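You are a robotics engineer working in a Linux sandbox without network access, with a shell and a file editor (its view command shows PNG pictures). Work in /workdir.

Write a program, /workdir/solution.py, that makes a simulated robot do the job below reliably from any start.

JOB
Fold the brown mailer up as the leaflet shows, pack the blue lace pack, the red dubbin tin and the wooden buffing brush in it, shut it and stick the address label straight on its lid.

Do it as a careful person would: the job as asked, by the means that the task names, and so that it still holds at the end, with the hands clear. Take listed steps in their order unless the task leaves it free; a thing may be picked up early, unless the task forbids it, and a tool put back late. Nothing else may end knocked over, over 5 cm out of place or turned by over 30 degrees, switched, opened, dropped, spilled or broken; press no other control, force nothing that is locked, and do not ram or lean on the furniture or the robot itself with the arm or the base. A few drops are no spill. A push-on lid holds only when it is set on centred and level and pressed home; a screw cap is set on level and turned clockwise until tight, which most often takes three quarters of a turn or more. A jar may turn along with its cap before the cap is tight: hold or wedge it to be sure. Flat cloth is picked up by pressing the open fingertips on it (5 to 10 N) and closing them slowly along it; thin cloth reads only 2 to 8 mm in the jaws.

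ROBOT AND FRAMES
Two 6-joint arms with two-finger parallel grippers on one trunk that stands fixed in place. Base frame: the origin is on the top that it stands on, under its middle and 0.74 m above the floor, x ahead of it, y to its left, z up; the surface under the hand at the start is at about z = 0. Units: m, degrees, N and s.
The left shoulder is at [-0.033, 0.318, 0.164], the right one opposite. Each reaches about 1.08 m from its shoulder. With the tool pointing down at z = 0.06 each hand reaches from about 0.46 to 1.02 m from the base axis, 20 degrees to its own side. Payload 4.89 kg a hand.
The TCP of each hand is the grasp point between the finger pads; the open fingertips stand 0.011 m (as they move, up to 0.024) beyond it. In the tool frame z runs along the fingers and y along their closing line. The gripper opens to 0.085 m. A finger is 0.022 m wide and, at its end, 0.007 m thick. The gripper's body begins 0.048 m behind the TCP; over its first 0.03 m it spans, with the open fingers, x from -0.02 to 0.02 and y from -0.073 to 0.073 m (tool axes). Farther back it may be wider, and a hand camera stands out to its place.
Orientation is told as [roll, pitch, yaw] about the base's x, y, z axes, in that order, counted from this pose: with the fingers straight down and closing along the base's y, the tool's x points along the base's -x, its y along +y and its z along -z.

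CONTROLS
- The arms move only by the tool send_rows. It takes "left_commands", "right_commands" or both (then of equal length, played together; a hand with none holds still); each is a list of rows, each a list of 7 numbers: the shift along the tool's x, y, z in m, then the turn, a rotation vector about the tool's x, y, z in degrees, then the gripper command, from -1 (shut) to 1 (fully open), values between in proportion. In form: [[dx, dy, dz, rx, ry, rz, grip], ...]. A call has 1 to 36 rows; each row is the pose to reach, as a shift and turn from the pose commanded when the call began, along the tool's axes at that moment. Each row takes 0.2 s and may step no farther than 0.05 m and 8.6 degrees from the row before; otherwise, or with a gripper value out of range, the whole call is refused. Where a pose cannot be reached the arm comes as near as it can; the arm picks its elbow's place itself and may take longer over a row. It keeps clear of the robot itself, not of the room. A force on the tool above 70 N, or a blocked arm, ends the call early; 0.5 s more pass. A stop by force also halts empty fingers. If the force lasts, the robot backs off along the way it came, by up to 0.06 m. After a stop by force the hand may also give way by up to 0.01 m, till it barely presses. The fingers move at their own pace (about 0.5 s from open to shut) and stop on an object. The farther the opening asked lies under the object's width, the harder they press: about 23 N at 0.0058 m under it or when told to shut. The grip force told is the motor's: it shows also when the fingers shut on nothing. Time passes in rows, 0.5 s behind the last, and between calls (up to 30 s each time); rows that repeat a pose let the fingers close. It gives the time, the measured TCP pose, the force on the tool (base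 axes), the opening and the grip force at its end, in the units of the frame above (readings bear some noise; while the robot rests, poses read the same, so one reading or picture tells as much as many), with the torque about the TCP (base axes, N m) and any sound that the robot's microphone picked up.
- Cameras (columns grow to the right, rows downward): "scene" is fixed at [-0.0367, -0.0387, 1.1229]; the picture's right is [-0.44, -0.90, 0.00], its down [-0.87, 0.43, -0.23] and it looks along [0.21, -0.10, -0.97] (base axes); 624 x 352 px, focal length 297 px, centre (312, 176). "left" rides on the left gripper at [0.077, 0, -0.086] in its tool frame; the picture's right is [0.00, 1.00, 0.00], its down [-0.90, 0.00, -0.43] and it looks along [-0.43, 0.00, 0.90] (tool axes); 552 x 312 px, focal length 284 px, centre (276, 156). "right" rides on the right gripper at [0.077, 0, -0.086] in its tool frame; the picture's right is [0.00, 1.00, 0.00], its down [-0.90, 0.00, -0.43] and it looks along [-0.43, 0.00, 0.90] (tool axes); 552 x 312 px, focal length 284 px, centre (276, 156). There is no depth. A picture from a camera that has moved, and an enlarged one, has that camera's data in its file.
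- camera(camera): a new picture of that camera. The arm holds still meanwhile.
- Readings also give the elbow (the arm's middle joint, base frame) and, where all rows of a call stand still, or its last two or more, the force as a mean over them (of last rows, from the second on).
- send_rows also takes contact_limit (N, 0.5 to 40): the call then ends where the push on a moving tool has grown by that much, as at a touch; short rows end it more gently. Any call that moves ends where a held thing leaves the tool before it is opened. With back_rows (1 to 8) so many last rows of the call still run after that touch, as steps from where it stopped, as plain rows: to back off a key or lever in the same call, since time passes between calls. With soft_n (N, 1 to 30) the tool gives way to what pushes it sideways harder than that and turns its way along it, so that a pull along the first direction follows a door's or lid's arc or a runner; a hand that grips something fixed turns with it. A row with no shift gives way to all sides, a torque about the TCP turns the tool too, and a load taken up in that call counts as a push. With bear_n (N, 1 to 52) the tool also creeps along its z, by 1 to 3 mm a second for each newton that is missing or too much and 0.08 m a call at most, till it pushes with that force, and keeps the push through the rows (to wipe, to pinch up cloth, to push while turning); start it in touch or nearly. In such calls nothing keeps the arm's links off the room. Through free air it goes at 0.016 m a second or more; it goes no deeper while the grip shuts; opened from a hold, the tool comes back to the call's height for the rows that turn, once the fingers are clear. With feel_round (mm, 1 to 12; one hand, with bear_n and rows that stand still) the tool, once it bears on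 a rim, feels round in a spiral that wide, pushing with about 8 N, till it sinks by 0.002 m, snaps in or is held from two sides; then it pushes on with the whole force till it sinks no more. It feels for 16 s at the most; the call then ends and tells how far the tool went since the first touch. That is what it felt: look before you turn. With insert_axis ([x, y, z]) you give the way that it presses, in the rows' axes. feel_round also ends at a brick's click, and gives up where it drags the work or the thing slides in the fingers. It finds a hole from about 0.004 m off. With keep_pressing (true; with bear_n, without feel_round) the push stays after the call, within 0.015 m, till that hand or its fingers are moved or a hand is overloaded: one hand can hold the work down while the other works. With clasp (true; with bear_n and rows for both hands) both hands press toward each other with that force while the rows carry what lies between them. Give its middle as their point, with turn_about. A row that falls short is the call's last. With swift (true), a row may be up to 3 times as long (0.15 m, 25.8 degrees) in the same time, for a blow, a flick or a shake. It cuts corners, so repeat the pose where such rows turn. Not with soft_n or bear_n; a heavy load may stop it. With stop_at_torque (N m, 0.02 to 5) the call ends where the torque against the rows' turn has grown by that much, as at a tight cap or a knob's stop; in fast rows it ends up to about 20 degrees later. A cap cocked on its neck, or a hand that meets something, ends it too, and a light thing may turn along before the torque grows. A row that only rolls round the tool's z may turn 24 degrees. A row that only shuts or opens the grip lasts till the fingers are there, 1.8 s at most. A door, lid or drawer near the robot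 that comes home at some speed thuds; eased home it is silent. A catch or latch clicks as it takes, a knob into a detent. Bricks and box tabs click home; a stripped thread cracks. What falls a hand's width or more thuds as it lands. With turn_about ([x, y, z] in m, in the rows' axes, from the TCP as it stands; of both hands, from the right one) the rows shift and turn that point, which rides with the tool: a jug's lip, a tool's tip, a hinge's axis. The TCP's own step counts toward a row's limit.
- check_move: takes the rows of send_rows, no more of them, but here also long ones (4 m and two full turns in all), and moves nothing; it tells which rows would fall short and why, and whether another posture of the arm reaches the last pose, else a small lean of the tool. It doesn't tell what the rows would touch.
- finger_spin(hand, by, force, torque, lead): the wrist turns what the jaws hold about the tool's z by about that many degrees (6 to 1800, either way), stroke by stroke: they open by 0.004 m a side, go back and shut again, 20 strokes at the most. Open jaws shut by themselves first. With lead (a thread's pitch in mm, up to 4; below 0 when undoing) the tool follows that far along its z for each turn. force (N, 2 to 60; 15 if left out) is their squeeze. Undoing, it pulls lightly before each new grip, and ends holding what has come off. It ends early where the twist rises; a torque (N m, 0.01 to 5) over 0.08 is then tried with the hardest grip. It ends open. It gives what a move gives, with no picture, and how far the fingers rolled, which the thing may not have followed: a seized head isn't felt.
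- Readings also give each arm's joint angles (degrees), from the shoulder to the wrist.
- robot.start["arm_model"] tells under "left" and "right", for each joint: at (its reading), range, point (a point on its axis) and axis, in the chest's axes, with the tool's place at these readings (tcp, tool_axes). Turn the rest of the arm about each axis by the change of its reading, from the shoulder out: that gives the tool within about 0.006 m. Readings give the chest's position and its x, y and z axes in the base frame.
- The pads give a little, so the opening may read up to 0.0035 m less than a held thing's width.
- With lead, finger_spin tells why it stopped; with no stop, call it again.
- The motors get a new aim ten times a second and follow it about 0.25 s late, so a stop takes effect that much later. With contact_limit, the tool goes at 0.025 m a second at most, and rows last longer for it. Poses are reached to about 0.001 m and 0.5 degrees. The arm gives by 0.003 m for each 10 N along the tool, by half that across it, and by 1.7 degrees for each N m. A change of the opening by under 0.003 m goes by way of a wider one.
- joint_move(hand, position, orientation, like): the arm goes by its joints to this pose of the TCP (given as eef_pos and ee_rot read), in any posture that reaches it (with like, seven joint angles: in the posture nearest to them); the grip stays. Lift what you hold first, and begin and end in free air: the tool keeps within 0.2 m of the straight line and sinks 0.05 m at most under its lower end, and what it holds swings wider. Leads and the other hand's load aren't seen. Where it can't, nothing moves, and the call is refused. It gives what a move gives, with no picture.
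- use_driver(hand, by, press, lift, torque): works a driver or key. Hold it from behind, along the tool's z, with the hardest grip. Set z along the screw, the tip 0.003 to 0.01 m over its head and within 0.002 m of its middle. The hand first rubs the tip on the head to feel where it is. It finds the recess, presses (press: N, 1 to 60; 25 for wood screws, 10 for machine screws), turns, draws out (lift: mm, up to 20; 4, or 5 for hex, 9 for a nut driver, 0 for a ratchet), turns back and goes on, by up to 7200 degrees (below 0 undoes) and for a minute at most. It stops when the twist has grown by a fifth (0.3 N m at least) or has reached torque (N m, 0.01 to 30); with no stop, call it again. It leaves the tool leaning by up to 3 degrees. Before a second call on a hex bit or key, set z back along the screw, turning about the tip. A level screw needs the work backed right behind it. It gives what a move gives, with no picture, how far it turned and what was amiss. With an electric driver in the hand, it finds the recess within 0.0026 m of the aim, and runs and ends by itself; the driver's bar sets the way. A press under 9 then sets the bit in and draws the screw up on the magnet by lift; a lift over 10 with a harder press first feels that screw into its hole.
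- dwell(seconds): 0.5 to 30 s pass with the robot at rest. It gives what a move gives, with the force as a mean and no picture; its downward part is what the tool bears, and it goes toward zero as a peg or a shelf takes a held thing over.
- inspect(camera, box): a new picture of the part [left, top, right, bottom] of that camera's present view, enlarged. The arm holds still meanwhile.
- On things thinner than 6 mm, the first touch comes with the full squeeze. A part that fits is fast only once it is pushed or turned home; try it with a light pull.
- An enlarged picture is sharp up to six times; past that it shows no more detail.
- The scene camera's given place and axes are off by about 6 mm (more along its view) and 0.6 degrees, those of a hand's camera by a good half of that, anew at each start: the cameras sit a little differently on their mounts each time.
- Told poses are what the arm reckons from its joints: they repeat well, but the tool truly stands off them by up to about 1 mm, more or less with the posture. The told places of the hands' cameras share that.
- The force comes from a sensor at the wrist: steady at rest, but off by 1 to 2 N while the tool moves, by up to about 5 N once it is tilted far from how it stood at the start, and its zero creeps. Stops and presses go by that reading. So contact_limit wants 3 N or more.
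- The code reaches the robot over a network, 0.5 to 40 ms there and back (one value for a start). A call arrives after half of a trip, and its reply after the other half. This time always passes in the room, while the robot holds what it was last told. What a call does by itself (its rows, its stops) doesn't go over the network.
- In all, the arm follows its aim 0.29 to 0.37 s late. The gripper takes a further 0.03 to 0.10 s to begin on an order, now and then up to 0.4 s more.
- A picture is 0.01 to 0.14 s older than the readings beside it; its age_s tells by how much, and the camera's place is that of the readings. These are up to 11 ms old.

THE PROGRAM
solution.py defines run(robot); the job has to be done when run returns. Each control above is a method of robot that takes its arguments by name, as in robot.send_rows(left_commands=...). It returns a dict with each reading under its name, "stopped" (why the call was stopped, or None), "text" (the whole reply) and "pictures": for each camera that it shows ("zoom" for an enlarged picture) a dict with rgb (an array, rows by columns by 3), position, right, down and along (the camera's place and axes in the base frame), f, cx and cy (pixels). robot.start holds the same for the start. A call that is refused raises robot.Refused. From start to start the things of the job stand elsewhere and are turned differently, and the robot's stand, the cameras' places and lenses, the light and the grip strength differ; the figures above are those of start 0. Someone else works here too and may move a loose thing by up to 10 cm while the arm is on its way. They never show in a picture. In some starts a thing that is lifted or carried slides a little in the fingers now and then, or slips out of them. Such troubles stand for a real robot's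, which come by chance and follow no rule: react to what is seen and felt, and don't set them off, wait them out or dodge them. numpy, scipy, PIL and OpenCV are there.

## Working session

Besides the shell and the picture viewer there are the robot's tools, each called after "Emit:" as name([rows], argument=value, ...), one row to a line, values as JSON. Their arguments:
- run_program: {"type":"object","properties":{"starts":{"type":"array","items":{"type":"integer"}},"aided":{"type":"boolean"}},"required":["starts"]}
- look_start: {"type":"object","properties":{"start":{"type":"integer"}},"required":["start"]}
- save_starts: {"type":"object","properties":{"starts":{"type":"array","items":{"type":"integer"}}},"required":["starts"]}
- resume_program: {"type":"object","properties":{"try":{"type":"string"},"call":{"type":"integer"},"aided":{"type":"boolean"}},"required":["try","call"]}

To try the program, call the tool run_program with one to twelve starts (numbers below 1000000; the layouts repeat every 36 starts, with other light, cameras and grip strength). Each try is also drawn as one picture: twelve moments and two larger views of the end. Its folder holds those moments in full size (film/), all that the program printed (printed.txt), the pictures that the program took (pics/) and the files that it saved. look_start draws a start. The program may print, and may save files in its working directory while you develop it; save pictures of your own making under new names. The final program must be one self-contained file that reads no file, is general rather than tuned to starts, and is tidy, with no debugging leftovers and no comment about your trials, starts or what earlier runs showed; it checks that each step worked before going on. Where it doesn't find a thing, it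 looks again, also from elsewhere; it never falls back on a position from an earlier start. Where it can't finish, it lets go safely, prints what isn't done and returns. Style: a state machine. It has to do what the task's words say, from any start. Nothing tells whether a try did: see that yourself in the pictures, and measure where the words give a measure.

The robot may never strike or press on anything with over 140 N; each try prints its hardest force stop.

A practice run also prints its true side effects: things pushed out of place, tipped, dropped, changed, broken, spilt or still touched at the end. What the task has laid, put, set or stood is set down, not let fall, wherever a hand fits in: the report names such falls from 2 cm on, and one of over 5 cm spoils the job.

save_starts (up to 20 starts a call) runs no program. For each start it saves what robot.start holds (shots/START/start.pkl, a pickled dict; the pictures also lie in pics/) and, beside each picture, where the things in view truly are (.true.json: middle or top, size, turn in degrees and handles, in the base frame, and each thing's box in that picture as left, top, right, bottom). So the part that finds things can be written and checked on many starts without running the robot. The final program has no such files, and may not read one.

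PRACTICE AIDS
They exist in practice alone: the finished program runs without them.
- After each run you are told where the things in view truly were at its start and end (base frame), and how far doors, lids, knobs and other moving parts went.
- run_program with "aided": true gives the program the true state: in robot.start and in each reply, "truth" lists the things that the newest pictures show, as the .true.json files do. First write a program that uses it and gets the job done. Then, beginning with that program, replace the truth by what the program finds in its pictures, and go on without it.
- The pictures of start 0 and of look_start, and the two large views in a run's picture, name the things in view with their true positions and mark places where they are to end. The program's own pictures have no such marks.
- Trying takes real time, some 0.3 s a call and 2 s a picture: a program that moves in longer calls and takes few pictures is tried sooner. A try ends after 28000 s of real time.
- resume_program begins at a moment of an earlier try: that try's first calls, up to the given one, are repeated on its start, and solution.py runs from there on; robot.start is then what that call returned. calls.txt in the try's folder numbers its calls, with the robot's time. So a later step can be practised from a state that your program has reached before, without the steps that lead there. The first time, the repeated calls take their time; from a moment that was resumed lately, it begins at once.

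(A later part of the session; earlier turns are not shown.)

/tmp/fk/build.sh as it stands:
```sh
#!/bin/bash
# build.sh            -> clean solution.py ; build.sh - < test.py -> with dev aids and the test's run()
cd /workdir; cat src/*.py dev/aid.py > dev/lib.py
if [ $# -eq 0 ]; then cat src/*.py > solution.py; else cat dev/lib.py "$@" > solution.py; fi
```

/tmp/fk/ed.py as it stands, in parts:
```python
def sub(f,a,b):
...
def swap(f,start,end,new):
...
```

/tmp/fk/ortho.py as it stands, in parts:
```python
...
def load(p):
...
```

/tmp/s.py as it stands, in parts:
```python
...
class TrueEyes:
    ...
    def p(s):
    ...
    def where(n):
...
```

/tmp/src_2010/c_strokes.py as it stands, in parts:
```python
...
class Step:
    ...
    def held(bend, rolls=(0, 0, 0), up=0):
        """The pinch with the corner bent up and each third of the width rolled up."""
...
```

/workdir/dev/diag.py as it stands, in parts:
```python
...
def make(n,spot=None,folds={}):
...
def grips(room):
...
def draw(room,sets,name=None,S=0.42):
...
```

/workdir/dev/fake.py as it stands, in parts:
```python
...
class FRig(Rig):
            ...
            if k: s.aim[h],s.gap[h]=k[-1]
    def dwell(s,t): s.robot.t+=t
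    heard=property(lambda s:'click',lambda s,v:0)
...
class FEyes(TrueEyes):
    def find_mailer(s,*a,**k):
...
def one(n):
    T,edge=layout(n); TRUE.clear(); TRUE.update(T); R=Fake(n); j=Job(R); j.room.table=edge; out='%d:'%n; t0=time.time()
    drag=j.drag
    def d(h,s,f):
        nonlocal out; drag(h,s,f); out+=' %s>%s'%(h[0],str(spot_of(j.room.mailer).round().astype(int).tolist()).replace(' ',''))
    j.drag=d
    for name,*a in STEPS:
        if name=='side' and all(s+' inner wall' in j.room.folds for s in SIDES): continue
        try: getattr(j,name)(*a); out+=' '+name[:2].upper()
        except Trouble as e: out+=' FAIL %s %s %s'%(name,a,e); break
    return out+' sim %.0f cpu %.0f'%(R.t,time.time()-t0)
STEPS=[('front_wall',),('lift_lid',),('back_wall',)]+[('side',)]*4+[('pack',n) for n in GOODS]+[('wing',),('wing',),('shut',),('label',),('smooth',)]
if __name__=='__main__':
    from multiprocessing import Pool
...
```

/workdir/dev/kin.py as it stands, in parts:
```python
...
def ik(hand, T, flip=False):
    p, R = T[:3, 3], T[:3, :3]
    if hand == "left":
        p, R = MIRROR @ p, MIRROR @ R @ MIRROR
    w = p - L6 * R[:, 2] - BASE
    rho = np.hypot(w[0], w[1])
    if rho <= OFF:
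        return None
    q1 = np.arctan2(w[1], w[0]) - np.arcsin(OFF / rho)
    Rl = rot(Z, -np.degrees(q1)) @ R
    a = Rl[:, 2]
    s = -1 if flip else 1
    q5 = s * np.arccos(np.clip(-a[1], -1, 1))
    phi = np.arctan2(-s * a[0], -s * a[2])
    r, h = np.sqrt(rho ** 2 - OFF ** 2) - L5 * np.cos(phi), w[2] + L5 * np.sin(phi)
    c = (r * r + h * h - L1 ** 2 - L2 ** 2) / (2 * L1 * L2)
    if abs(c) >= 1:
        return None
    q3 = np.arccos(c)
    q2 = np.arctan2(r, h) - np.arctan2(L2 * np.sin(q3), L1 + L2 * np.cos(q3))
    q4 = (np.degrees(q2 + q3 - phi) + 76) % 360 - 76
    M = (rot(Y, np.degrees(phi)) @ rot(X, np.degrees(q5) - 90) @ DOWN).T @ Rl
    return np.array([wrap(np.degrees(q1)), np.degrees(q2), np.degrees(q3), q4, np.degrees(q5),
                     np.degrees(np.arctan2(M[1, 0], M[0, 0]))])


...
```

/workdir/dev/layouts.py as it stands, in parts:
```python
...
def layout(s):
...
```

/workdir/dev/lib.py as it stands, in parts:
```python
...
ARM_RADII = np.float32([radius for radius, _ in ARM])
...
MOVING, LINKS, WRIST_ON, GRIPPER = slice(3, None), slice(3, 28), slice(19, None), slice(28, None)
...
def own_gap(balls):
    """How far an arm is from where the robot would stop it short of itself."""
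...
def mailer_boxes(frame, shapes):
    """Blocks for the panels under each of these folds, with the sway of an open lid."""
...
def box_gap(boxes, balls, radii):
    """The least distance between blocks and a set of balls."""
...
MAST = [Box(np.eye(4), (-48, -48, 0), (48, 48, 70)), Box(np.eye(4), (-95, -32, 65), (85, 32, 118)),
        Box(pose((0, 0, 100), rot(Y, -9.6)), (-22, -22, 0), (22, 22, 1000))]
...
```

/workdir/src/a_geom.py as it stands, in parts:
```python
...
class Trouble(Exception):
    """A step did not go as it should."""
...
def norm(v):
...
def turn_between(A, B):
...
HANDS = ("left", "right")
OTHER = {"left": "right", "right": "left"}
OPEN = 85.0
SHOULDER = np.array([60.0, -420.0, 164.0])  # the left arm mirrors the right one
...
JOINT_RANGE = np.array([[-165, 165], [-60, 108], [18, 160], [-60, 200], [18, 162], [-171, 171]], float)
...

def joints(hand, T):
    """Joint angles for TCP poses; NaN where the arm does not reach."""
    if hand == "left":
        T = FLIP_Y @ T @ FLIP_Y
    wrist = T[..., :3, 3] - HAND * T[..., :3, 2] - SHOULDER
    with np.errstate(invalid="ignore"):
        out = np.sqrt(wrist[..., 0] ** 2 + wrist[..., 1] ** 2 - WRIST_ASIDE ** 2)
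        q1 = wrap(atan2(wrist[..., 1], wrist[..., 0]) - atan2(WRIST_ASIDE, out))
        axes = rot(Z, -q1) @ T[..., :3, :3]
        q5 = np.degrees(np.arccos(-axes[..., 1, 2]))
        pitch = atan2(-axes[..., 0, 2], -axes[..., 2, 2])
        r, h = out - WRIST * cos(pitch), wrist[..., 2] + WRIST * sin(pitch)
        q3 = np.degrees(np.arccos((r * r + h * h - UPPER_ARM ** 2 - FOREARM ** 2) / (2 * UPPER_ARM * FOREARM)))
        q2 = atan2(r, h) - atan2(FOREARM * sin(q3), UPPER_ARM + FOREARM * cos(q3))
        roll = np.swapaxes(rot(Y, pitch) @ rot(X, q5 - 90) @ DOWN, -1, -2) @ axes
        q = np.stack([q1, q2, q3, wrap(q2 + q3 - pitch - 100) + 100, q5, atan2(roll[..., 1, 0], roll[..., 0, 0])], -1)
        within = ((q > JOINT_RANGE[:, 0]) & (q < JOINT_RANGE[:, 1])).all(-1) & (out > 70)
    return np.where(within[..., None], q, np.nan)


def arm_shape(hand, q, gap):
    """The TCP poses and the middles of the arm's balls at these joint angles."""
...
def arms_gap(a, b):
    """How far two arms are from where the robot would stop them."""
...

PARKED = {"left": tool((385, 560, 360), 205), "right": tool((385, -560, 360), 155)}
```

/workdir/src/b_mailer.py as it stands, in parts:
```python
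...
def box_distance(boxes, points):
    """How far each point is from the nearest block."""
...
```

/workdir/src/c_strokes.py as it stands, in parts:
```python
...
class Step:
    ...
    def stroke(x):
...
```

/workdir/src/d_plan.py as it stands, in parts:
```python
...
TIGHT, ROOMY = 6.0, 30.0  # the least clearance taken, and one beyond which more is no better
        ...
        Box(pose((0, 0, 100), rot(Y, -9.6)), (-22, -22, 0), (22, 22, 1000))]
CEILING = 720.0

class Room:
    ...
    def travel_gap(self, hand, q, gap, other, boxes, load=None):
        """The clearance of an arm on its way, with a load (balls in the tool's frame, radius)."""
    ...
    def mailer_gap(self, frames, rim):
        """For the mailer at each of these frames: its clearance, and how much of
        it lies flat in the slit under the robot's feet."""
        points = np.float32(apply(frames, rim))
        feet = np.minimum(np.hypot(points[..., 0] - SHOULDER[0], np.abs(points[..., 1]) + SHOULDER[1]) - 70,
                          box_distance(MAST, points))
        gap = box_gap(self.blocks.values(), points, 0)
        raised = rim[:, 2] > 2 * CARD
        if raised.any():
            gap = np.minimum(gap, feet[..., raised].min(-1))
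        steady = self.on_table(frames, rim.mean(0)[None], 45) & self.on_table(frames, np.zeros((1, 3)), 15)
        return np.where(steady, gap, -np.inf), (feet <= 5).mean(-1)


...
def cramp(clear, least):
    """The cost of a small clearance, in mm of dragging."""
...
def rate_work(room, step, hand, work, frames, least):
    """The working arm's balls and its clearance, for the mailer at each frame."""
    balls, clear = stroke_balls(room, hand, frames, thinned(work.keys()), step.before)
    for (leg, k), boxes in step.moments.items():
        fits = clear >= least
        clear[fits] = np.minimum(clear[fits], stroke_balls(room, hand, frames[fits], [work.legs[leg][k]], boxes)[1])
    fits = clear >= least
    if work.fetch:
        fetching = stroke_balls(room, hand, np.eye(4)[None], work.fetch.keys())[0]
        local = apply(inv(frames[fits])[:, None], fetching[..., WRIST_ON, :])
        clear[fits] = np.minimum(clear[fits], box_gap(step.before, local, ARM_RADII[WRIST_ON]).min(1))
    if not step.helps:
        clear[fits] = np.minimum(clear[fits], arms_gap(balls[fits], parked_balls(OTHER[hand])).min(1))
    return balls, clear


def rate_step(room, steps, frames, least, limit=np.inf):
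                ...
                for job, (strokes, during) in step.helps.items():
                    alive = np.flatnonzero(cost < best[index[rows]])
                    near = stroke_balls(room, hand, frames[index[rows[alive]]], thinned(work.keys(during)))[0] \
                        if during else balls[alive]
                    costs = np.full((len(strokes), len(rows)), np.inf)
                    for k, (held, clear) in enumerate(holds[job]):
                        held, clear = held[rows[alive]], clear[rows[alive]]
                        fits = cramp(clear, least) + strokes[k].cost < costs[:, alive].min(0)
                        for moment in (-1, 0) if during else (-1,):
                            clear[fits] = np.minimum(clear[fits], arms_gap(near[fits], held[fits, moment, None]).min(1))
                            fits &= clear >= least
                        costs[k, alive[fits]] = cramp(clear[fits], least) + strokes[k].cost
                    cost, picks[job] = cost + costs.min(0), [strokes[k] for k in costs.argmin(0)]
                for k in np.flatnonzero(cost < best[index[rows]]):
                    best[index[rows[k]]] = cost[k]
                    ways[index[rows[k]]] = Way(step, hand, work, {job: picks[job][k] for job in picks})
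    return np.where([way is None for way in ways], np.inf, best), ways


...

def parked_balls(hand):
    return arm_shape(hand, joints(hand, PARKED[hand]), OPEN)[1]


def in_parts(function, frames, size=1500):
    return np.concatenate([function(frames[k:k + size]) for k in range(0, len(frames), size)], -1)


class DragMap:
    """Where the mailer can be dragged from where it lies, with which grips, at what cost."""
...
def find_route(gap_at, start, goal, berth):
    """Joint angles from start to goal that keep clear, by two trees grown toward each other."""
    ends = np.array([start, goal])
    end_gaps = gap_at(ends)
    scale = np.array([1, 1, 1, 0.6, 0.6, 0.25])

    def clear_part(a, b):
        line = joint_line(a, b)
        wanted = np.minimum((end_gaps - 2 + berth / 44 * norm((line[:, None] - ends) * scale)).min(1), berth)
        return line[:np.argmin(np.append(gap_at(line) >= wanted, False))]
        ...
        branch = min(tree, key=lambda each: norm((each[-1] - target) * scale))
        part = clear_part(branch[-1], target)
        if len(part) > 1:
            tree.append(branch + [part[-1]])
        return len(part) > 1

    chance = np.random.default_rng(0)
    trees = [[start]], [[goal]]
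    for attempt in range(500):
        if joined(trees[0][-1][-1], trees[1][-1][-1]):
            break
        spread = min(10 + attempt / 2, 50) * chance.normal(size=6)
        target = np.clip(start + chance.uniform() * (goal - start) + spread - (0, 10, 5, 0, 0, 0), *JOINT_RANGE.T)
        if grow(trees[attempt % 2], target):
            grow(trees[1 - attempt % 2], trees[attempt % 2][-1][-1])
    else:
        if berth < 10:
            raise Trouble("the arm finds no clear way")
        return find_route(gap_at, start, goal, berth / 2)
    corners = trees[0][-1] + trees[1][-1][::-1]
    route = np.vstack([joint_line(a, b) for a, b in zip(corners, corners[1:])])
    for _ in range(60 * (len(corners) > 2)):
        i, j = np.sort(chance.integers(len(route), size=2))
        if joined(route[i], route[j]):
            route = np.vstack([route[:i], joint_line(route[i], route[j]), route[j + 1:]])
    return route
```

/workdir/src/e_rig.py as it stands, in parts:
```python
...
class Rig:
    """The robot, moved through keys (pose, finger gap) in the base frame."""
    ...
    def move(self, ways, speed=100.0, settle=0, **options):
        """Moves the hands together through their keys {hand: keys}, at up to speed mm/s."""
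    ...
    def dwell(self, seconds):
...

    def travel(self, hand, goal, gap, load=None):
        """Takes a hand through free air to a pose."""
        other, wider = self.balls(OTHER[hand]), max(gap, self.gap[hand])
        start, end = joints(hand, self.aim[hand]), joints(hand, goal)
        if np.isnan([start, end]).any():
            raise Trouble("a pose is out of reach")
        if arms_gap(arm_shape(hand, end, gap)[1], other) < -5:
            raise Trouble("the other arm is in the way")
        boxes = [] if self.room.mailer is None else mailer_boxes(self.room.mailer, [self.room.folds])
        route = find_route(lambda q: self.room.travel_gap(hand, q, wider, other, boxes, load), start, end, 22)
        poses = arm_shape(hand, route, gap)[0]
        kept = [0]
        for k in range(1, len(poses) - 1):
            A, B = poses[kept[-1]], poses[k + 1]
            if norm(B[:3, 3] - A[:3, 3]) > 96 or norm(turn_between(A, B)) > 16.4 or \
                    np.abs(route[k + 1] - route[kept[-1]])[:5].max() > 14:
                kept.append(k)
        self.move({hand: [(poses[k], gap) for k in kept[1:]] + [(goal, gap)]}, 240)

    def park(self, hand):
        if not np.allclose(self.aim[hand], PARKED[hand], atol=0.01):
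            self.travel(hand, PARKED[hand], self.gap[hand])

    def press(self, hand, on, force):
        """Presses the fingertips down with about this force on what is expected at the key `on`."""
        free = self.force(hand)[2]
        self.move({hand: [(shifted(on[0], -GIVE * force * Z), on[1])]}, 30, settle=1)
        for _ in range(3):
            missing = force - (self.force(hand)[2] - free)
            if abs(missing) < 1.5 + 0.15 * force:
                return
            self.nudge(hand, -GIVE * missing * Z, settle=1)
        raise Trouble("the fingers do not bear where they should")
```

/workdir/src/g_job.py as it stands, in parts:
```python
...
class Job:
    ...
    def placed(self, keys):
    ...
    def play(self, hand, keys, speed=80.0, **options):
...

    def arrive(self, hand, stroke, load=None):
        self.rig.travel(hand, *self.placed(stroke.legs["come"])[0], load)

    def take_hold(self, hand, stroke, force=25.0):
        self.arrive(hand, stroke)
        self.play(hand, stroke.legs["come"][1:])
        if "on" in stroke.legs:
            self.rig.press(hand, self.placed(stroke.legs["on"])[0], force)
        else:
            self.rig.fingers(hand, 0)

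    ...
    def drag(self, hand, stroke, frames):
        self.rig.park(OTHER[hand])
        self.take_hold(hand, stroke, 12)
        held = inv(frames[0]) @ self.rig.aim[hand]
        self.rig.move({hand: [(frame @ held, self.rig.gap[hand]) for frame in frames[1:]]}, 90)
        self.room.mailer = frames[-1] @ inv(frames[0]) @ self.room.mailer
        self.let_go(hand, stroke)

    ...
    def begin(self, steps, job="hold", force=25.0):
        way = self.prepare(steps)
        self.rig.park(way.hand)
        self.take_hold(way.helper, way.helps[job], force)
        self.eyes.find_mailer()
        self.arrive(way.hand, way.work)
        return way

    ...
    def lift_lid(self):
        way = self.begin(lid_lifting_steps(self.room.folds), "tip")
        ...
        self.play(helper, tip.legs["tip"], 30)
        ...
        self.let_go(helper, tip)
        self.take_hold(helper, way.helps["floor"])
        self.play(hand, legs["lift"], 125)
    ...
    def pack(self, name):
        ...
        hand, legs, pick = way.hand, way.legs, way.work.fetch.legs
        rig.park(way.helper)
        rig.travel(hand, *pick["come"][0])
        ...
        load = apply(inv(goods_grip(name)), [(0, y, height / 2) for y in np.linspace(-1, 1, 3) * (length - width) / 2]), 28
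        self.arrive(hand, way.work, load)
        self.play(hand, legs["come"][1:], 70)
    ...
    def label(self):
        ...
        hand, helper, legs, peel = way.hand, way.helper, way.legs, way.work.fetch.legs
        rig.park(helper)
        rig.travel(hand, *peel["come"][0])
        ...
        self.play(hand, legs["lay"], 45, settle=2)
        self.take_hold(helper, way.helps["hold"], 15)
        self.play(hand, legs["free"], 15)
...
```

```bash
cd /workdir; python - <<'E'
import sys; sys.path.insert(0,'dev')
from layouts import layout
import numpy as np,pickle
for n in range(36):
    T,edge=layout(n); s=pickle.load(open('shots/%d/start.pkl'%n,'rb'))
    def f(k):
        if k not in T: return k+'?'
        t=T[k]; p=t['centre']
        return '%s(%d,%d,%d)'%(k.split()[-1][:1],p[0]*1000,p[1]*1000,t['yaw'])
    print(n,edge[1],' '.join(f(k) for k in ('brown mailer','label feeder','goods board','mailer leaflet')),'L',(np.array(s['left_eef_pos'])*100).astype(int),'R',(np.array(s['right_eef_pos'])*100).astype(int))
E
```

```text
0 660 m(133,-193,-74) f(158,163,-111) b(150,-680,90) l(588,-175,-88) L [38 -5 31] R [ 20 -78  31]
1 395 m(246,246,89) f(184,-106,124) b(188,709,-106) l(-275,300,90) L [31 79 30] R [47  2 24]
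2 420 m(262,283,99) f(154,-109,98) b(102,713,-74) l(-250,300,90) L [30 77 29] R [38  4 29]
3 385 m(214,370,104) f(165,-5,71) b(80,807,134) l(-285,300,90) L [15 79 24] R [47  1 30]
4 660 m(84,-196,-66) f(75,175,-100) b(268,-676,-8) l(516,-223,-83) L [46 -8 27] R [ 34 -90  33]
5 385 m(215,369,71) f(166,27,97) b(212,818,-7) l(-285,300,90) L [35 88 32] R [47  6 26]
6 660 m(169,-240,131) f(152,63,-78) b(105,-721,153) l(580,-274,-94) L [47 -1 28] R [ 31 -78  34]
7 410 m(210,321,77) f(162,-63,78) b(104,739,154) l(-260,300,90) L [28 76 24] R [38  5 33]
8 350 m(122,240,-171) f(86,-151,88) b(88,718,-160) l(-320,300,90) L [28 76 32] R [47  3 26]
9 410 m(118,269,-2) f(130,-46,96) b(220,736,-57) l(-260,300,90) L [35 89 33] R [47  0 28]
10 660 m(130,-205,-122) f(140,165,-82) b(327,-600,106) l(549,-173,-96) L [38 -2 33] R [ 39 -46  28]
11 400 m(183,-243,114) f(185,-576,83) b(190,190,15) l(-270,-250,90) L [46 -8 28] R [ 49 -56  24]
12 400 m(253,410,110) f(177,29,69) b(118,827,-120) l(-270,300,90) L [15 79 27] R [47  2 27]
13 660 m(199,-214,-157) f(140,130,-95) b(131,-743,41) l(584,-293,-88) L [46 -7 27] R [ 15 -79  28]
14 400 m(251,335,74) f(150,-90,100) b(129,742,164) l(-270,300,90) L [14 78 28] R [47  1 28]
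15 390 m(238,384,88) f(178,-3,109) b(128,845,148) l(-280,300,90) L [16 80 26] R [46  7 24]
16 385 m(224,304,119) f(175,-106,101) b(117,725,160) l(-285,300,90) L [31 78 27] R [46  7 25]
17 385 m(232,300,63) f(168,-49,68) b(199,732,-93) l(-285,300,90) L [34 90 32] R [47  2 27]
18 660 m(110,-203,-119) f(110,175,-70) b(330,-640,-40) l(532,-223,-91) L [47 -1 27] R [ 51 -60  32]
19 660 m(-2,-199,-108) f(110,165,-65) b(251,-601,-91) l(505,-258,-86) L [46 -8 25] R [ 20 -79  26]
20 390 m(259,375,101) f(148,-87,105) b(117,739,84) l(-280,300,90) L [31 78 25] R [47  3 24]
21 660 m(76,-171,-90) f(160,200,-85) b(313,-525,14) l(585,-158,-93) L [55 -6 30] R [ 20 -79  32]
22 660 m(102,-204,-113) f(140,165,-92) b(165,-619,95) l(545,-202,-92) L [46 -8 29] R [ 31 -79  33]
23 660 m(70,-220,-87) f(164,169,-122) b(359,-559,-23) l(549,-170,-83) L [47 -3 28] R [ 20 -79  32]
24 660 m(303,-341,96) f(125,60,-92) b(130,-740,60) l(581,-268,-87) L [ 55 -10  24] R [ 53 -59  31]
25 660 m(75,-234,-29) f(125,175,-70) b(252,-710,50) l(507,-257,-90) L [46 -8 33] R [ 35 -89  27]
26 660 m(53,-673,-96) f(171,-191,-117) b(261,-954,107) l(567,-580,-98) L [47 -6 27] R [ 35 -89  31]
27 660 m(266,-340,131) f(111,106,-86) b(246,-688,94) l(593,-295,-95) L [38 -5 33] R [ 35 -89  23]
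28 660 m(264,-175,120) f(130,185,-80) b(207,-651,-75) l(561,-169,-89) L [56 -2 32] R [ 30 -78  28]
29 430 m(268,350,112) f(172,31,82) b(48,791,38) l(-240,300,90) L [29 77 24] R [38  6 31]
30 660 m(14,-224,-70) f(115,200,-118) b(346,-460,-100) l(509,-123,-105) L [55 -4 31] R [ 51 -28  31]
31 390 m(223,353,111) f(181,-8,111) b(105,752,19) l(-280,300,90) L [28 76 24] R [47  4 24]
32 395 m(123,218,107) f(85,-150,92) b(157,632,83) l(-275,300,90) L [30 78 34] R [47  4 26]
33 380 m(260,248,107) f(147,-75,64) b(123,750,-90) l(-290,300,90) L [31 79 29] R [47  0 28]
34 660 m(139,-235,-50) f(130,215,-65) b(141,-682,84) l(584,-169,-82) L [55 -6 30] R [ 29 -76  29]
35 380 m(122,188,-144) f(110,-150,85) b(245,676,20) l(-290,300,90) L [20 79 32] R [46  8 26]
```

```bash
cd /workdir; python - <<'E'
import sys; sys.path.insert(0,'dev')
from ed import *
swap('src/e_rig.py','    def park(self, hand):','    def press(self','''    def clear_of(self, hand, keys):
        """Whether a hand can go through these keys with the other arm where it is."""
        balls = arm_shape(hand, joints(hand, np.array([T for T, _ in keys])), np.array([gap for _, gap in keys]))[1]
        return arms_gap(balls, self.balls(OTHER[hand])).min() > TIGHT

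    def park(self, hand):
        if not np.allclose(self.aim[hand], PARKED[hand], atol=0.01):
            self.travel(hand, PARKED[hand], self.gap[hand])

    def make_room(self, hand):
        """Parks the other hand; this one goes first if it is in the way."""
        if not self.clear_of(OTHER[hand], [(PARKED[OTHER[hand]], OPEN)]):
            self.park(hand)
        self.park(OTHER[hand])

''')
sub('src/g_job.py','''        self.rig.park(OTHER[hand])
        self.take_hold(hand, stroke, 12)''','''        self.rig.make_room(hand)
        self.take_hold(hand, stroke, 12)''')
sub('src/g_job.py','''        self.rig.park(way.hand)
        self.take_hold(way.helper''','''        self.rig.make_room(way.helper)
        self.take_hold(way.helper''')
sub('src/g_job.py','''        self.rig.park(way.hand)
        self.let_go''','''        if not self.rig.clear_of(way.helper, self.placed(way.helps[job].legs["leave"])):
            self.rig.park(way.hand)
        self.let_go''')
sub('src/g_job.py','rig.park(way.helper)','rig.make_room(way.hand)')
sub('src/g_job.py','rig.park(helper)','rig.make_room(hand)')
sub('dev/fake.py',"except Trouble as e: out+=' FAIL %s %s %s'%(name,a,e); break","""except Trouble as e:
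            import traceback
            out+=' FAIL %s %s %s %s'%(name,a,e,'/'.join(f.name for f in traceback.extract_tb(e.__traceback__)[2:6]))
            pickle.dump((j.room,j.rig.aim,j.rig.gap,getattr(j.rig,'last',None)),open('/tmp/fail%d.pkl'%n,'wb')); break""")
sub('dev/fake.py',"    def dwell(s,t)","    def travel(s,*a): s.last=a; Rig.travel(s,*a)\n    def dwell(s,t)")
E
dev/build.sh; cd dev; OMP_NUM_THREADS=1 timeout 560 python fake.py 1 10 6 21 0 2 4 8 13 16
```

```text
1: FAIL front_wall [] the other arm is in the way begin/take_hold/arrive/travel sim 2 cpu 0
10: r>[250,-185,82] FR r>[310,-165,94] LI FAIL back_wall [] the arm finds no clear way begin/make_room/park/travel sim 108 cpu 14
6: r>[289,-260,71] FR r>[349,-240,71] LI r>[349,-160,71] FAIL back_wall [] the arm finds no clear way begin/make_room/park/travel sim 117 cpu 15
21: r>[16,-171,-66] FAIL front_wall [] the arm finds no clear way begin/arrive/travel/travel sim 25 cpu 6
0: r>[153,-173,-122] FR r>[193,-73,-134] LI BA FAIL side [] the arm finds no clear way begin/prepare/d/drag sim 130 cpu 13
2: FAIL front_wall [] the other arm is in the way begin/take_hold/arrive/travel sim 2 cpu 0
4: r>[24,-156,-66] FAIL front_wall [] the arm finds no clear way begin/arrive/travel/travel sim 27 cpu 6
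8: r>[302,180,177] FR LI l>[262,200,-171] BA l>[282,160,-123] SI r>[262,140,-51] SI r>[262,140,-87] PA PA PA WI r>[262,120,-99] WI SH LA SM sim 501 cpu 11
13: r>[179,-194,-133] FAIL front_wall [] the other arm is in the way begin/take_hold/arrive/travel sim 14 cpu 2
16: l>[304,284,119] FR r>[344,364,143] LI FAIL back_wall [] the arm finds no clear way begin/prepare/d/drag sim 113 cpu 9
```

```bash
cd /workdir/dev; cat > why_route.py <<'E'
import sys,pickle
from lib import *
def parts(room,hand,q,gap,other,boxes):
    T,b=arm_shape(hand,q,gap); m,r=b[MOVING],ARM_RADII[MOVING]
    return dict(own=own_gap(b),arms=arms_gap(b,other),mast=box_gap(MAST,m,r),mail=box_gap(boxes,m,r),table=(m[:,2]-r).min(),**{n:box_gap([x],m,r) for n,x in room.blocks.items()})
for n in sys.argv[1:]:
    room,aim,gap,last=pickle.load(open('/tmp/fail%s.pkl'%n,'rb')); hand,goal,g=last[:3]
    o=OTHER[hand]; other=arm_shape(o,joints(o,aim[o]),gap[o])[1]; boxes=mailer_boxes(room.mailer,[room.folds])
    print(n,hand,'other',joints(o,aim[o]).round(),aim[o][:3,3].round())
    for T in (aim[hand],goal):
        q=joints(hand,T); print('  ',q.round(),T[:3,3].round(),{k:int(v) for k,v in parts(room,hand,q,max(g,gap[hand]),other,boxes).items() if v<40})
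E
python why_route.py 10 6 21 0 4 16; python -c "
from lib import *
print(joints('right',PARKED['right']))"
```

```text
10 right other [  47.   23.   96.  111.   99. -129.] [ 324. -124.  116.]
   [113. -29. 143. 103.  61. -67.] [ -37. -235.  147.] {}
   [-46. -22. 102.  80.  90. -21.] [ 385. -560.  384.] {'mail': -29}
6 right other [-46. -22. 102.  80.  90. -21.] [385. 560. 384.]
   [ 39.  24. 105. 130.  90. -32.] [421.  50.  58.] {}
   [-46. -22. 102.  80.  90. -21.] [ 385. -560.  384.] {'mail': 7}
21 right other [ 69.  30. 108. 138. 108. -87.] [  70. -196.   16.]
   [-46. -22. 102.  80.  90. -21.] [ 385. -560.  384.] {'arms': 16}
   [107. -13. 146. 132.  90. -90.] [-151. -183.   66.] {}
0 right other [  20.    6.  129.  125.  113. -116.] [337.  77.  70.]
   [  4. -29. 116.  77. 102.  47.] [ 287. -219.  302.] {'mail': 21}
   [-46. -22. 102.  80.  90. -21.] [ 385. -560.  384.] {'mail': -5}
4 right other [ 68.  28. 110. 139. 108. -88.] [  78. -181.   16.]
   [-46. -22. 102.  80.  90. -21.] [ 385. -560.  384.] {'arms': 31}
   [104. -12. 145. 133.  90. -92.] [-143. -168.   66.] {}
16 left other [ 41.  -2. 132. 138. 120. -73.] [202.  47. 147.]
   [ -31.  -26.  143.  105.   94. -159.] [322. 402. 116.] {'mail': -39}
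   [-46. -22. 102.  80.  90. -21.] [385. 560. 384.] {'mail': -27}
[-45.6 -21.9 101.9  80.   90.  -20.6]
```

```bash
cd /workdir; python - <<'E'
import sys; sys.path.insert(0,'dev')
from ed import *
swap('src/a_geom.py','PARKED = {',None,'''def key_balls(hand, keys):
    return arm_shape(hand, joints(hand, np.array([T for T, _ in keys])), np.array([gap for _, gap in keys]))[1]


RESTS = np.array([(swing, -22, 102, 80, 90, 0) for swing in range(-140, 101, 30)], float)
SWUNG_AWAY = {hand: arm_shape(hand, RESTS[0], OPEN)[1] for hand in HANDS}
''')
sub('src/d_plan.py','parked_balls(OTHER[hand])','SWUNG_AWAY[OTHER[hand]]')
swap('src/d_plan.py','def parked_balls','def in_parts','')
sub('src/d_plan.py','''        feet = np.minimum(np.hypot(points[..., 0] - SHOULDER[0], np.abs(points[..., 1]) + SHOULDER[1]) - 70,
                          box_distance(MAST, points))''','''        reach = np.where(rim[:, 2] > 95, SHOULDER_SWEEP, FOOT_RADIUS)
        feet = np.minimum(np.hypot(points[..., 0] - SHOULDER[0], np.abs(points[..., 1]) + SHOULDER[1]) - reach,
                          box_distance(MAST, points))''')
sub('src/d_plan.py','CEILING = 720.0','CEILING, FOOT_RADIUS, SHOULDER_SWEEP = 720.0, 70.0, 215.0')
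sub('src/d_plan.py','''    for attempt in range(500):''','''    for attempt in range(250):''')
sub('src/d_plan.py','''        if berth < 10:
            raise Trouble("the arm finds no clear way")
        return find_route(gap_at, start, goal, berth / 2)
''','''        return None
''')
sub('src/d_plan.py','''that keep clear, by two trees grown toward each other."""''','''that keep clear, or None. Two trees are grown toward each other."""''')
swap('src/e_rig.py','    def travel(self','    def press(self','''    def routes(self, moves, load, berth):
        """The routes for moves (hand, joint angles, gap) made one after the other, or None."""
        boxes = [] if self.room.mailer is None else mailer_boxes(self.room.mailer, [self.room.folds])
        arms = {hand: (joints(hand, self.aim[hand], 8), self.gap[hand]) for hand in HANDS}
        legs = []
        for hand, q, gap in moves:
            other = arm_shape(OTHER[hand], *arms[OTHER[hand]])[1]
            if arms_gap(arm_shape(hand, q, gap)[1], other) < -5:
                return None
            legs.append((hand, arms[hand][0], q, max(gap, arms[hand][1]), other))
            arms[hand] = q, gap
        routes = []
        for hand, start, end, gap, other in legs:
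            routes.append(find_route(lambda q: self.room.travel_gap(hand, q, gap, other, boxes, load), start, end, berth))
            if routes[-1] is None:
                return None
        return routes

    def follow(self, hand, route, gap):
        poses = arm_shape(hand, route, gap)[0]
        kept = [0]
        for k in range(1, len(poses) - 1):
            A, B = poses[kept[-1]], poses[k + 1]
            if norm(B[:3, 3] - A[:3, 3]) > 96 or norm(turn_between(A, B)) > 16.4 or \\
                    np.abs(route[k + 1] - route[kept[-1]])[:5].max() > 14:
                kept.append(k)
        if np.ptp(route, axis=0).max() > 0.01 or gap != self.gap[hand]:
            self.move({hand: [(poses[k], gap) for k in kept[1:] + [-1]]}, 240)

    def rests(self, hand, balls):
        """Postures in which an arm keeps clear of the other one's balls, the nearest first."""
        now = joints(hand, self.aim[hand], 8)
        postures = np.vstack([now, RESTS + now * (0, 0, 0, 0, 0, 1)])
        boxes = [] if self.room.mailer is None else mailer_boxes(self.room.mailer, [self.room.folds])
        clear = self.room.travel_gap(hand, postures[:, None], self.gap[hand], balls, boxes).min(1)
        clear[0] = clear[0] if self.aim[hand][2, 3] > 330 else -np.inf
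        cost = cramp(clear, 0) + np.abs(postures - now).max(1)
        return [(hand, postures[k], self.gap[hand]) for k in np.argsort(cost) if np.isfinite(cost[k])]

    def travel(self, strokes, load=None, alone=False):
        """Takes hands through free air to the first of their keys {hand: keys}.
        Unless one is to move alone, a hand without keys gets out of their way."""
        goals = {hand: (hand, joints(hand, keys[0][0], 4), keys[0][1]) for hand, keys in strokes.items()}
        if np.isnan([q for _, q, _ in goals.values()]).any():
            raise Trouble("a pose is out of reach")
        orders = list(itertools.permutations(goals.values())) if alone or len(goals) == 2 else []
        for hand in () if alone else goals:
            last = [goals[OTHER[hand]]] if len(goals) == 2 else []
            for rest in self.rests(OTHER[hand], key_balls(hand, strokes[hand]))[:4]:
                orders.append([rest, goals[hand], *last])
                orders += [[aside, rest, goals[hand], *last] for aside in self.rests(hand, arm_shape(*rest)[1][None])[:1]]
        for berth, moves in itertools.product((22, 11, 5), orders):
            routes = self.routes(moves, load, berth)
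            if routes:
                for (hand, _, gap), route in zip(moves, routes):
                    self.follow(hand, route, gap)
                return
        raise Trouble("the arms find no clear way")

''')
sub('src/a_geom.py','''def joints(hand, T):
    """Joint angles for TCP poses; NaN where the arm does not reach."""''','''def joints(hand, T, slack=0.0):
    """Joint angles for TCP poses; NaN where they are out of range by more than the slack."""''')
sub('src/a_geom.py','''((q > JOINT_RANGE[:, 0]) & (q < JOINT_RANGE[:, 1])).all(-1) & (out > 70)''','''((q > JOINT_RANGE[:, 0] - slack) & (q < JOINT_RANGE[:, 1] + slack)).all(-1) & (out > 70 - 5 * slack)''')
sub('src/a_geom.py','''joints(hand, np.array([T for T, _ in keys])), np.array([gap for _, gap in keys]))[1]


RESTS''','''joints(hand, np.array([T for T, _ in keys]), 8), np.array([gap for _, gap in keys]))[1]


RESTS''')
swap('src/g_job.py','    def arrive(self','        self.play(hand, stroke.legs["come"][1:])','''    def arrive(self, strokes, **options):
        self.rig.travel({hand: self.placed(stroke.keys()) for hand, stroke in strokes.items()}, **options)

    def take_hold(self, hand, stroke, force=25.0):
''')
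sub('src/g_job.py','''        self.play(hand, stroke.legs["come"][1:])
        if "on"''','''        self.play(hand, stroke.legs["come"])
        if "on"''')
sub('src/g_job.py','''        self.rig.make_room(hand)
        self.take_hold(hand, stroke, 12)''','''        over, gap = stroke.keys()[0]
        self.rig.travel({hand: [(frame @ over, gap) for frame in frames]})
        self.take_hold(hand, stroke, 12)''')
sub('src/g_job.py','''        self.rig.make_room(way.helper)
        self.take_hold(way.helper, way.helps[job], force)
        self.eyes.find_mailer()
        self.arrive(way.hand, way.work)''','''        self.arrive({way.helper: way.helps[job], way.hand: way.work})
        self.take_hold(way.helper, way.helps[job], force)
        self.eyes.find_mailer()
        self.play(way.hand, way.legs["come"][:1])''')
sub('src/g_job.py','''        if not self.rig.clear_of(way.helper, self.placed(way.helps[job].legs["leave"])):
            self.rig.park(way.hand)
''','')
sub('src/g_job.py','''        self.take_hold(helper, way.helps["floor"])''','''        self.arrive({helper: way.helps["floor"]}, alone=True)
        self.take_hold(helper, way.helps["floor"])''')
sub('src/g_job.py','''        rig.make_room(way.hand)
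        rig.travel(hand, *pick["come"][0])''','''        rig.travel({hand: way.work.fetch.keys() + self.placed(way.work.keys())})''')
sub('src/g_job.py','''        rig.make_room(hand)
        rig.travel(hand, *peel["come"][0])''','''        rig.travel({hand: way.work.fetch.keys() + self.placed(way.work.keys())})''')
sub('src/g_job.py','self.arrive(hand, way.work, load)','self.arrive({hand: way.work}, load=load, alone=True)')
sub('src/g_job.py','''        self.take_hold(helper, way.helps["hold"], 15)''','''        self.arrive({helper: way.helps["hold"]}, alone=True)
        self.take_hold(helper, way.helps["hold"], 15)''')
sub('src/g_job.py','''        rig.make_room(way.hand)
        self.arrive(way.hand, way.work)''','''        self.arrive({way.hand: way.work})''')
sub('src/d_plan.py','''                        for moment in (-1, 0) if during else (-1,):
                            clear[fits] = np.minimum(clear[fits], arms_gap(near[fits], held[fits, moment, None]).min(1))
                            fits &= clear >= least''','''                        for working, moment in ((near, -1), (near if during else near[:, [0, -1]], 0)):
                            clear[fits] = np.minimum(clear[fits], arms_gap(working[fits], held[fits, moment, None]).min(1))
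                            fits &= clear >= least''')
sub('dev/fake.py',"    def travel(s,*a): s.last=a; Rig.travel(s,*a)","    def travel(s,*a,**k): s.last=a; Rig.travel(s,*a,**k)")
swap('dev/why_route.py','for n in sys',None,'''for n in sys.argv[1:]:
  room,aim,gap,last=pickle.load(open('/tmp/fail%s.pkl'%n,'rb'))
  for hand,keys in last[0].items():
    goal,g=keys[0]
    o=OTHER[hand]; other=arm_shape(o,joints(o,aim[o]),gap[o])[1]; boxes=mailer_boxes(room.mailer,[room.folds])
    print(n,hand,'other',joints(o,aim[o]).round(),aim[o][:3,3].round())
    for T in (aim[hand],goal):
        q=joints(hand,T); print('  ',q.round(),T[:3,3].round(),{k:int(v) for k,v in parts(room,hand,q,max(g,gap[hand]),other,boxes).items() if v<40})
''')
E
dev/build.sh; cd dev; OMP_NUM_THREADS=1 timeout 570 python fake.py
```

```text
0: r>[153,-173,-122] FR FAIL lift_lid [] there is no room for the hands begin/prepare/plan_step sim 49 cpu 4
1: FR r>[286,86,-55] LI BA r>[306,66,-55] SI l>[306,126,-127] SI PA PA PA WI r>[306,126,-91] WI SH r>[306,166,-67] LA SM sim 464 cpu 11
2: r>[302,263,111] FR r>[362,243,-177] LI r>[362,143,-177] BA l>[342,203,-117] SI r>[342,203,-57] SI r>[342,203,-69] PA PA PA WI r>[342,203,-93] WI r>[342,203,-81] SH LA SM sim 549 cpu 22
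3: r>[354,350,128] FR FAIL lift_lid [] there is no room for the hands begin/prepare/plan_step sim 46 cpu 7
4: r>[24,-156,-66] FR FAIL lift_lid [] there is no room for the hands begin/prepare/plan_step sim 48 cpu 4
5: l>[355,289,95] FR FAIL lift_lid [] there is no room for the hands begin/prepare/plan_step sim 39 cpu 4
6: r>[289,-260,71] FR FAIL lift_lid [] there is no room for the hands begin/prepare/plan_step sim 39 cpu 5
7: r>[290,241,101] FR r>[310,101,-43] LI r>[310,101,-55] BA SI l>[330,101,-115] SI PA PA PA WI r>[330,101,-91] WI SH LA SM sim 465 cpu 11
8: r>[302,180,177] FR LI r>[302,120,177] BA l>[282,160,-123] SI r>[262,60,-51] SI r>[262,60,-99] PA PA PA WI r>[262,60,-87] WI SH r>[282,80,-87] LA SM sim 508 cpu 12
9: r>[318,249,-2] FR r>[278,89,-62] LI BA SI l>[318,129,-122] SI PA PA PA WI r>[318,129,-86] WI SH LA SM sim 448 cpu 9
10: r>[250,-185,82] FR FAIL lift_lid [] there is no room for the hands begin/prepare/plan_step sim 38 cpu 9
11: r>[323,-163,162] FR r>[303,-83,-138] LI r>[283,-83,-126] BA r>[283,-63,-138] SI r>[323,-143,-66] SI PA PA PA WI r>[323,-143,-90] WI SH LA SM sim 451 cpu 10
12: r>[353,350,26] FR FAIL lift_lid [] there is no room for the hands begin/prepare/plan_step sim 42 cpu 3
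13: r>[179,-194,-133] FR FAIL lift_lid [] there is no room for the hands begin/prepare/plan_step sim 55 cpu 4
14: r>[351,235,86] FR r>[351,235,-178] LI r>[351,155,-178] BA l>[311,135,-58] SI r>[311,135,-118] SI PA PA PA WI r>[311,135,-82] WI SH LA SM sim 488 cpu 10
15: r>[358,244,88] FR FAIL lift_lid [] there is no room for the hands begin/prepare/plan_step sim 40 cpu 3
16: r>[304,284,119] FR r>[264,84,-49] LI BA r>[304,84,-49] SI l>[304,104,-121] SI PA PA PA WI r>[304,104,-85] WI SH LA SM sim 479 cpu 14
17: l>[352,240,87] FR FAIL lift_lid [] there is no room for the hands begin/prepare/plan_step sim 43 cpu 3
18: r>[230,-183,85] FR FAIL lift_lid [] there is no room for the hands begin/prepare/plan_step sim 41 cpu 4
19: l>[-62,-219,-96] FR FAIL lift_lid [] there is no room for the hands begin/prepare/plan_step sim 50 cpu 11
20: r>[259,215,101] FR r>[279,75,-55] LI BA SI l>[299,115,-127] SI PA PA PA WI r>[299,115,-91] WI SH r>[299,135,-79] LA SM sim 481 cpu 14
21: r>[16,-171,-66] FR FAIL lift_lid [] there is no room for the hands begin/prepare/plan_step sim 46 cpu 3
22: r>[22,-164,-65] FR FAIL lift_lid [] there is no room for the hands begin/prepare/plan_step sim 44 cpu 4
23: r>[10,-160,-63] FR FAIL lift_lid [] there is no room for the hands begin/prepare/plan_step sim 47 cpu 4
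24: r>[283,-221,84] FR FAIL lift_lid [] there is no room for the hands begin/prepare/plan_step sim 36 cpu 5
25: l>[115,-154,55] FR FAIL lift_lid [] there is no room for the hands begin/prepare/plan_step sim 50 cpu 4
26: FAIL front_wall [] there is no room for the hands begin/prepare/plan_step sim 0 cpu 5
27: r>[286,-240,71] FR FAIL lift_lid [] there is no room for the hands begin/prepare/plan_step sim 40 cpu 6
28: FR FAIL lift_lid [] there is no room for the hands begin/prepare/plan_step sim 28 cpu 2
29: r>[408,350,112] FR FAIL lift_lid [] there is no room for the hands begin/prepare/plan_step sim 49 cpu 4
30: r>[-6,-164,-58] FR FAIL lift_lid [] there is no room for the hands begin/prepare/plan_step sim 42 cpu 3
31: r>[343,373,135] FR FAIL lift_lid [] there is no room for the hands begin/prepare/plan_step sim 50 cpu 6
32: r>[283,238,107] FR r>[343,198,167] LI r>[343,138,179] BA l>[323,138,-133] SI r>[303,138,-61] SI FAIL pack ['lace pack'] there is no room for the hands prepare/plan_step sim 272 cpu 19
33: FR r>[260,68,-49] LI BA SI l>[300,88,-121] SI PA PA PA WI r>[300,88,-85] WI SH LA SM sim 437 cpu 8
34: r>[279,-195,82] FR FAIL lift_lid [] there is no room for the hands begin/prepare/plan_step sim 41 cpu 5
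35: r>[302,168,-180] FR LI r>[322,108,168] BA l>[302,168,-120] SI r>[302,148,-60] SI r>[302,148,-84] PA PA PA WI r>[302,148,-96] WI SH FAIL label [] the arms find no clear way arrive/travel/travel sim 453 cpu 15
```

```bash
cd /workdir/dev; cat > d1.py <<'E'
from diag import *
ims=[]
for n in map(int,sys.argv[1:]):
    room=make(n); d=DragMap(room,grips(room)); ok=np.isfinite(d.cost)
    ims.append(draw(room,[(d.spots[~ok][::3],(200,200,200)),(d.spots[ok],(0,160,0))],str(n))); print(n,ok.sum(),len(ok))
cv2.imwrite('/workdir/pics/m.png',np.vstack([np.hstack(ims[:3]),np.hstack(ims[3:])]))
E
python d1.py 0 6 19 28 3 12
```

```text
0 3129 8191
6 1337 10371
19 2045 8901
28 2936 7648
3 3053 7931
12 2341 8306
```

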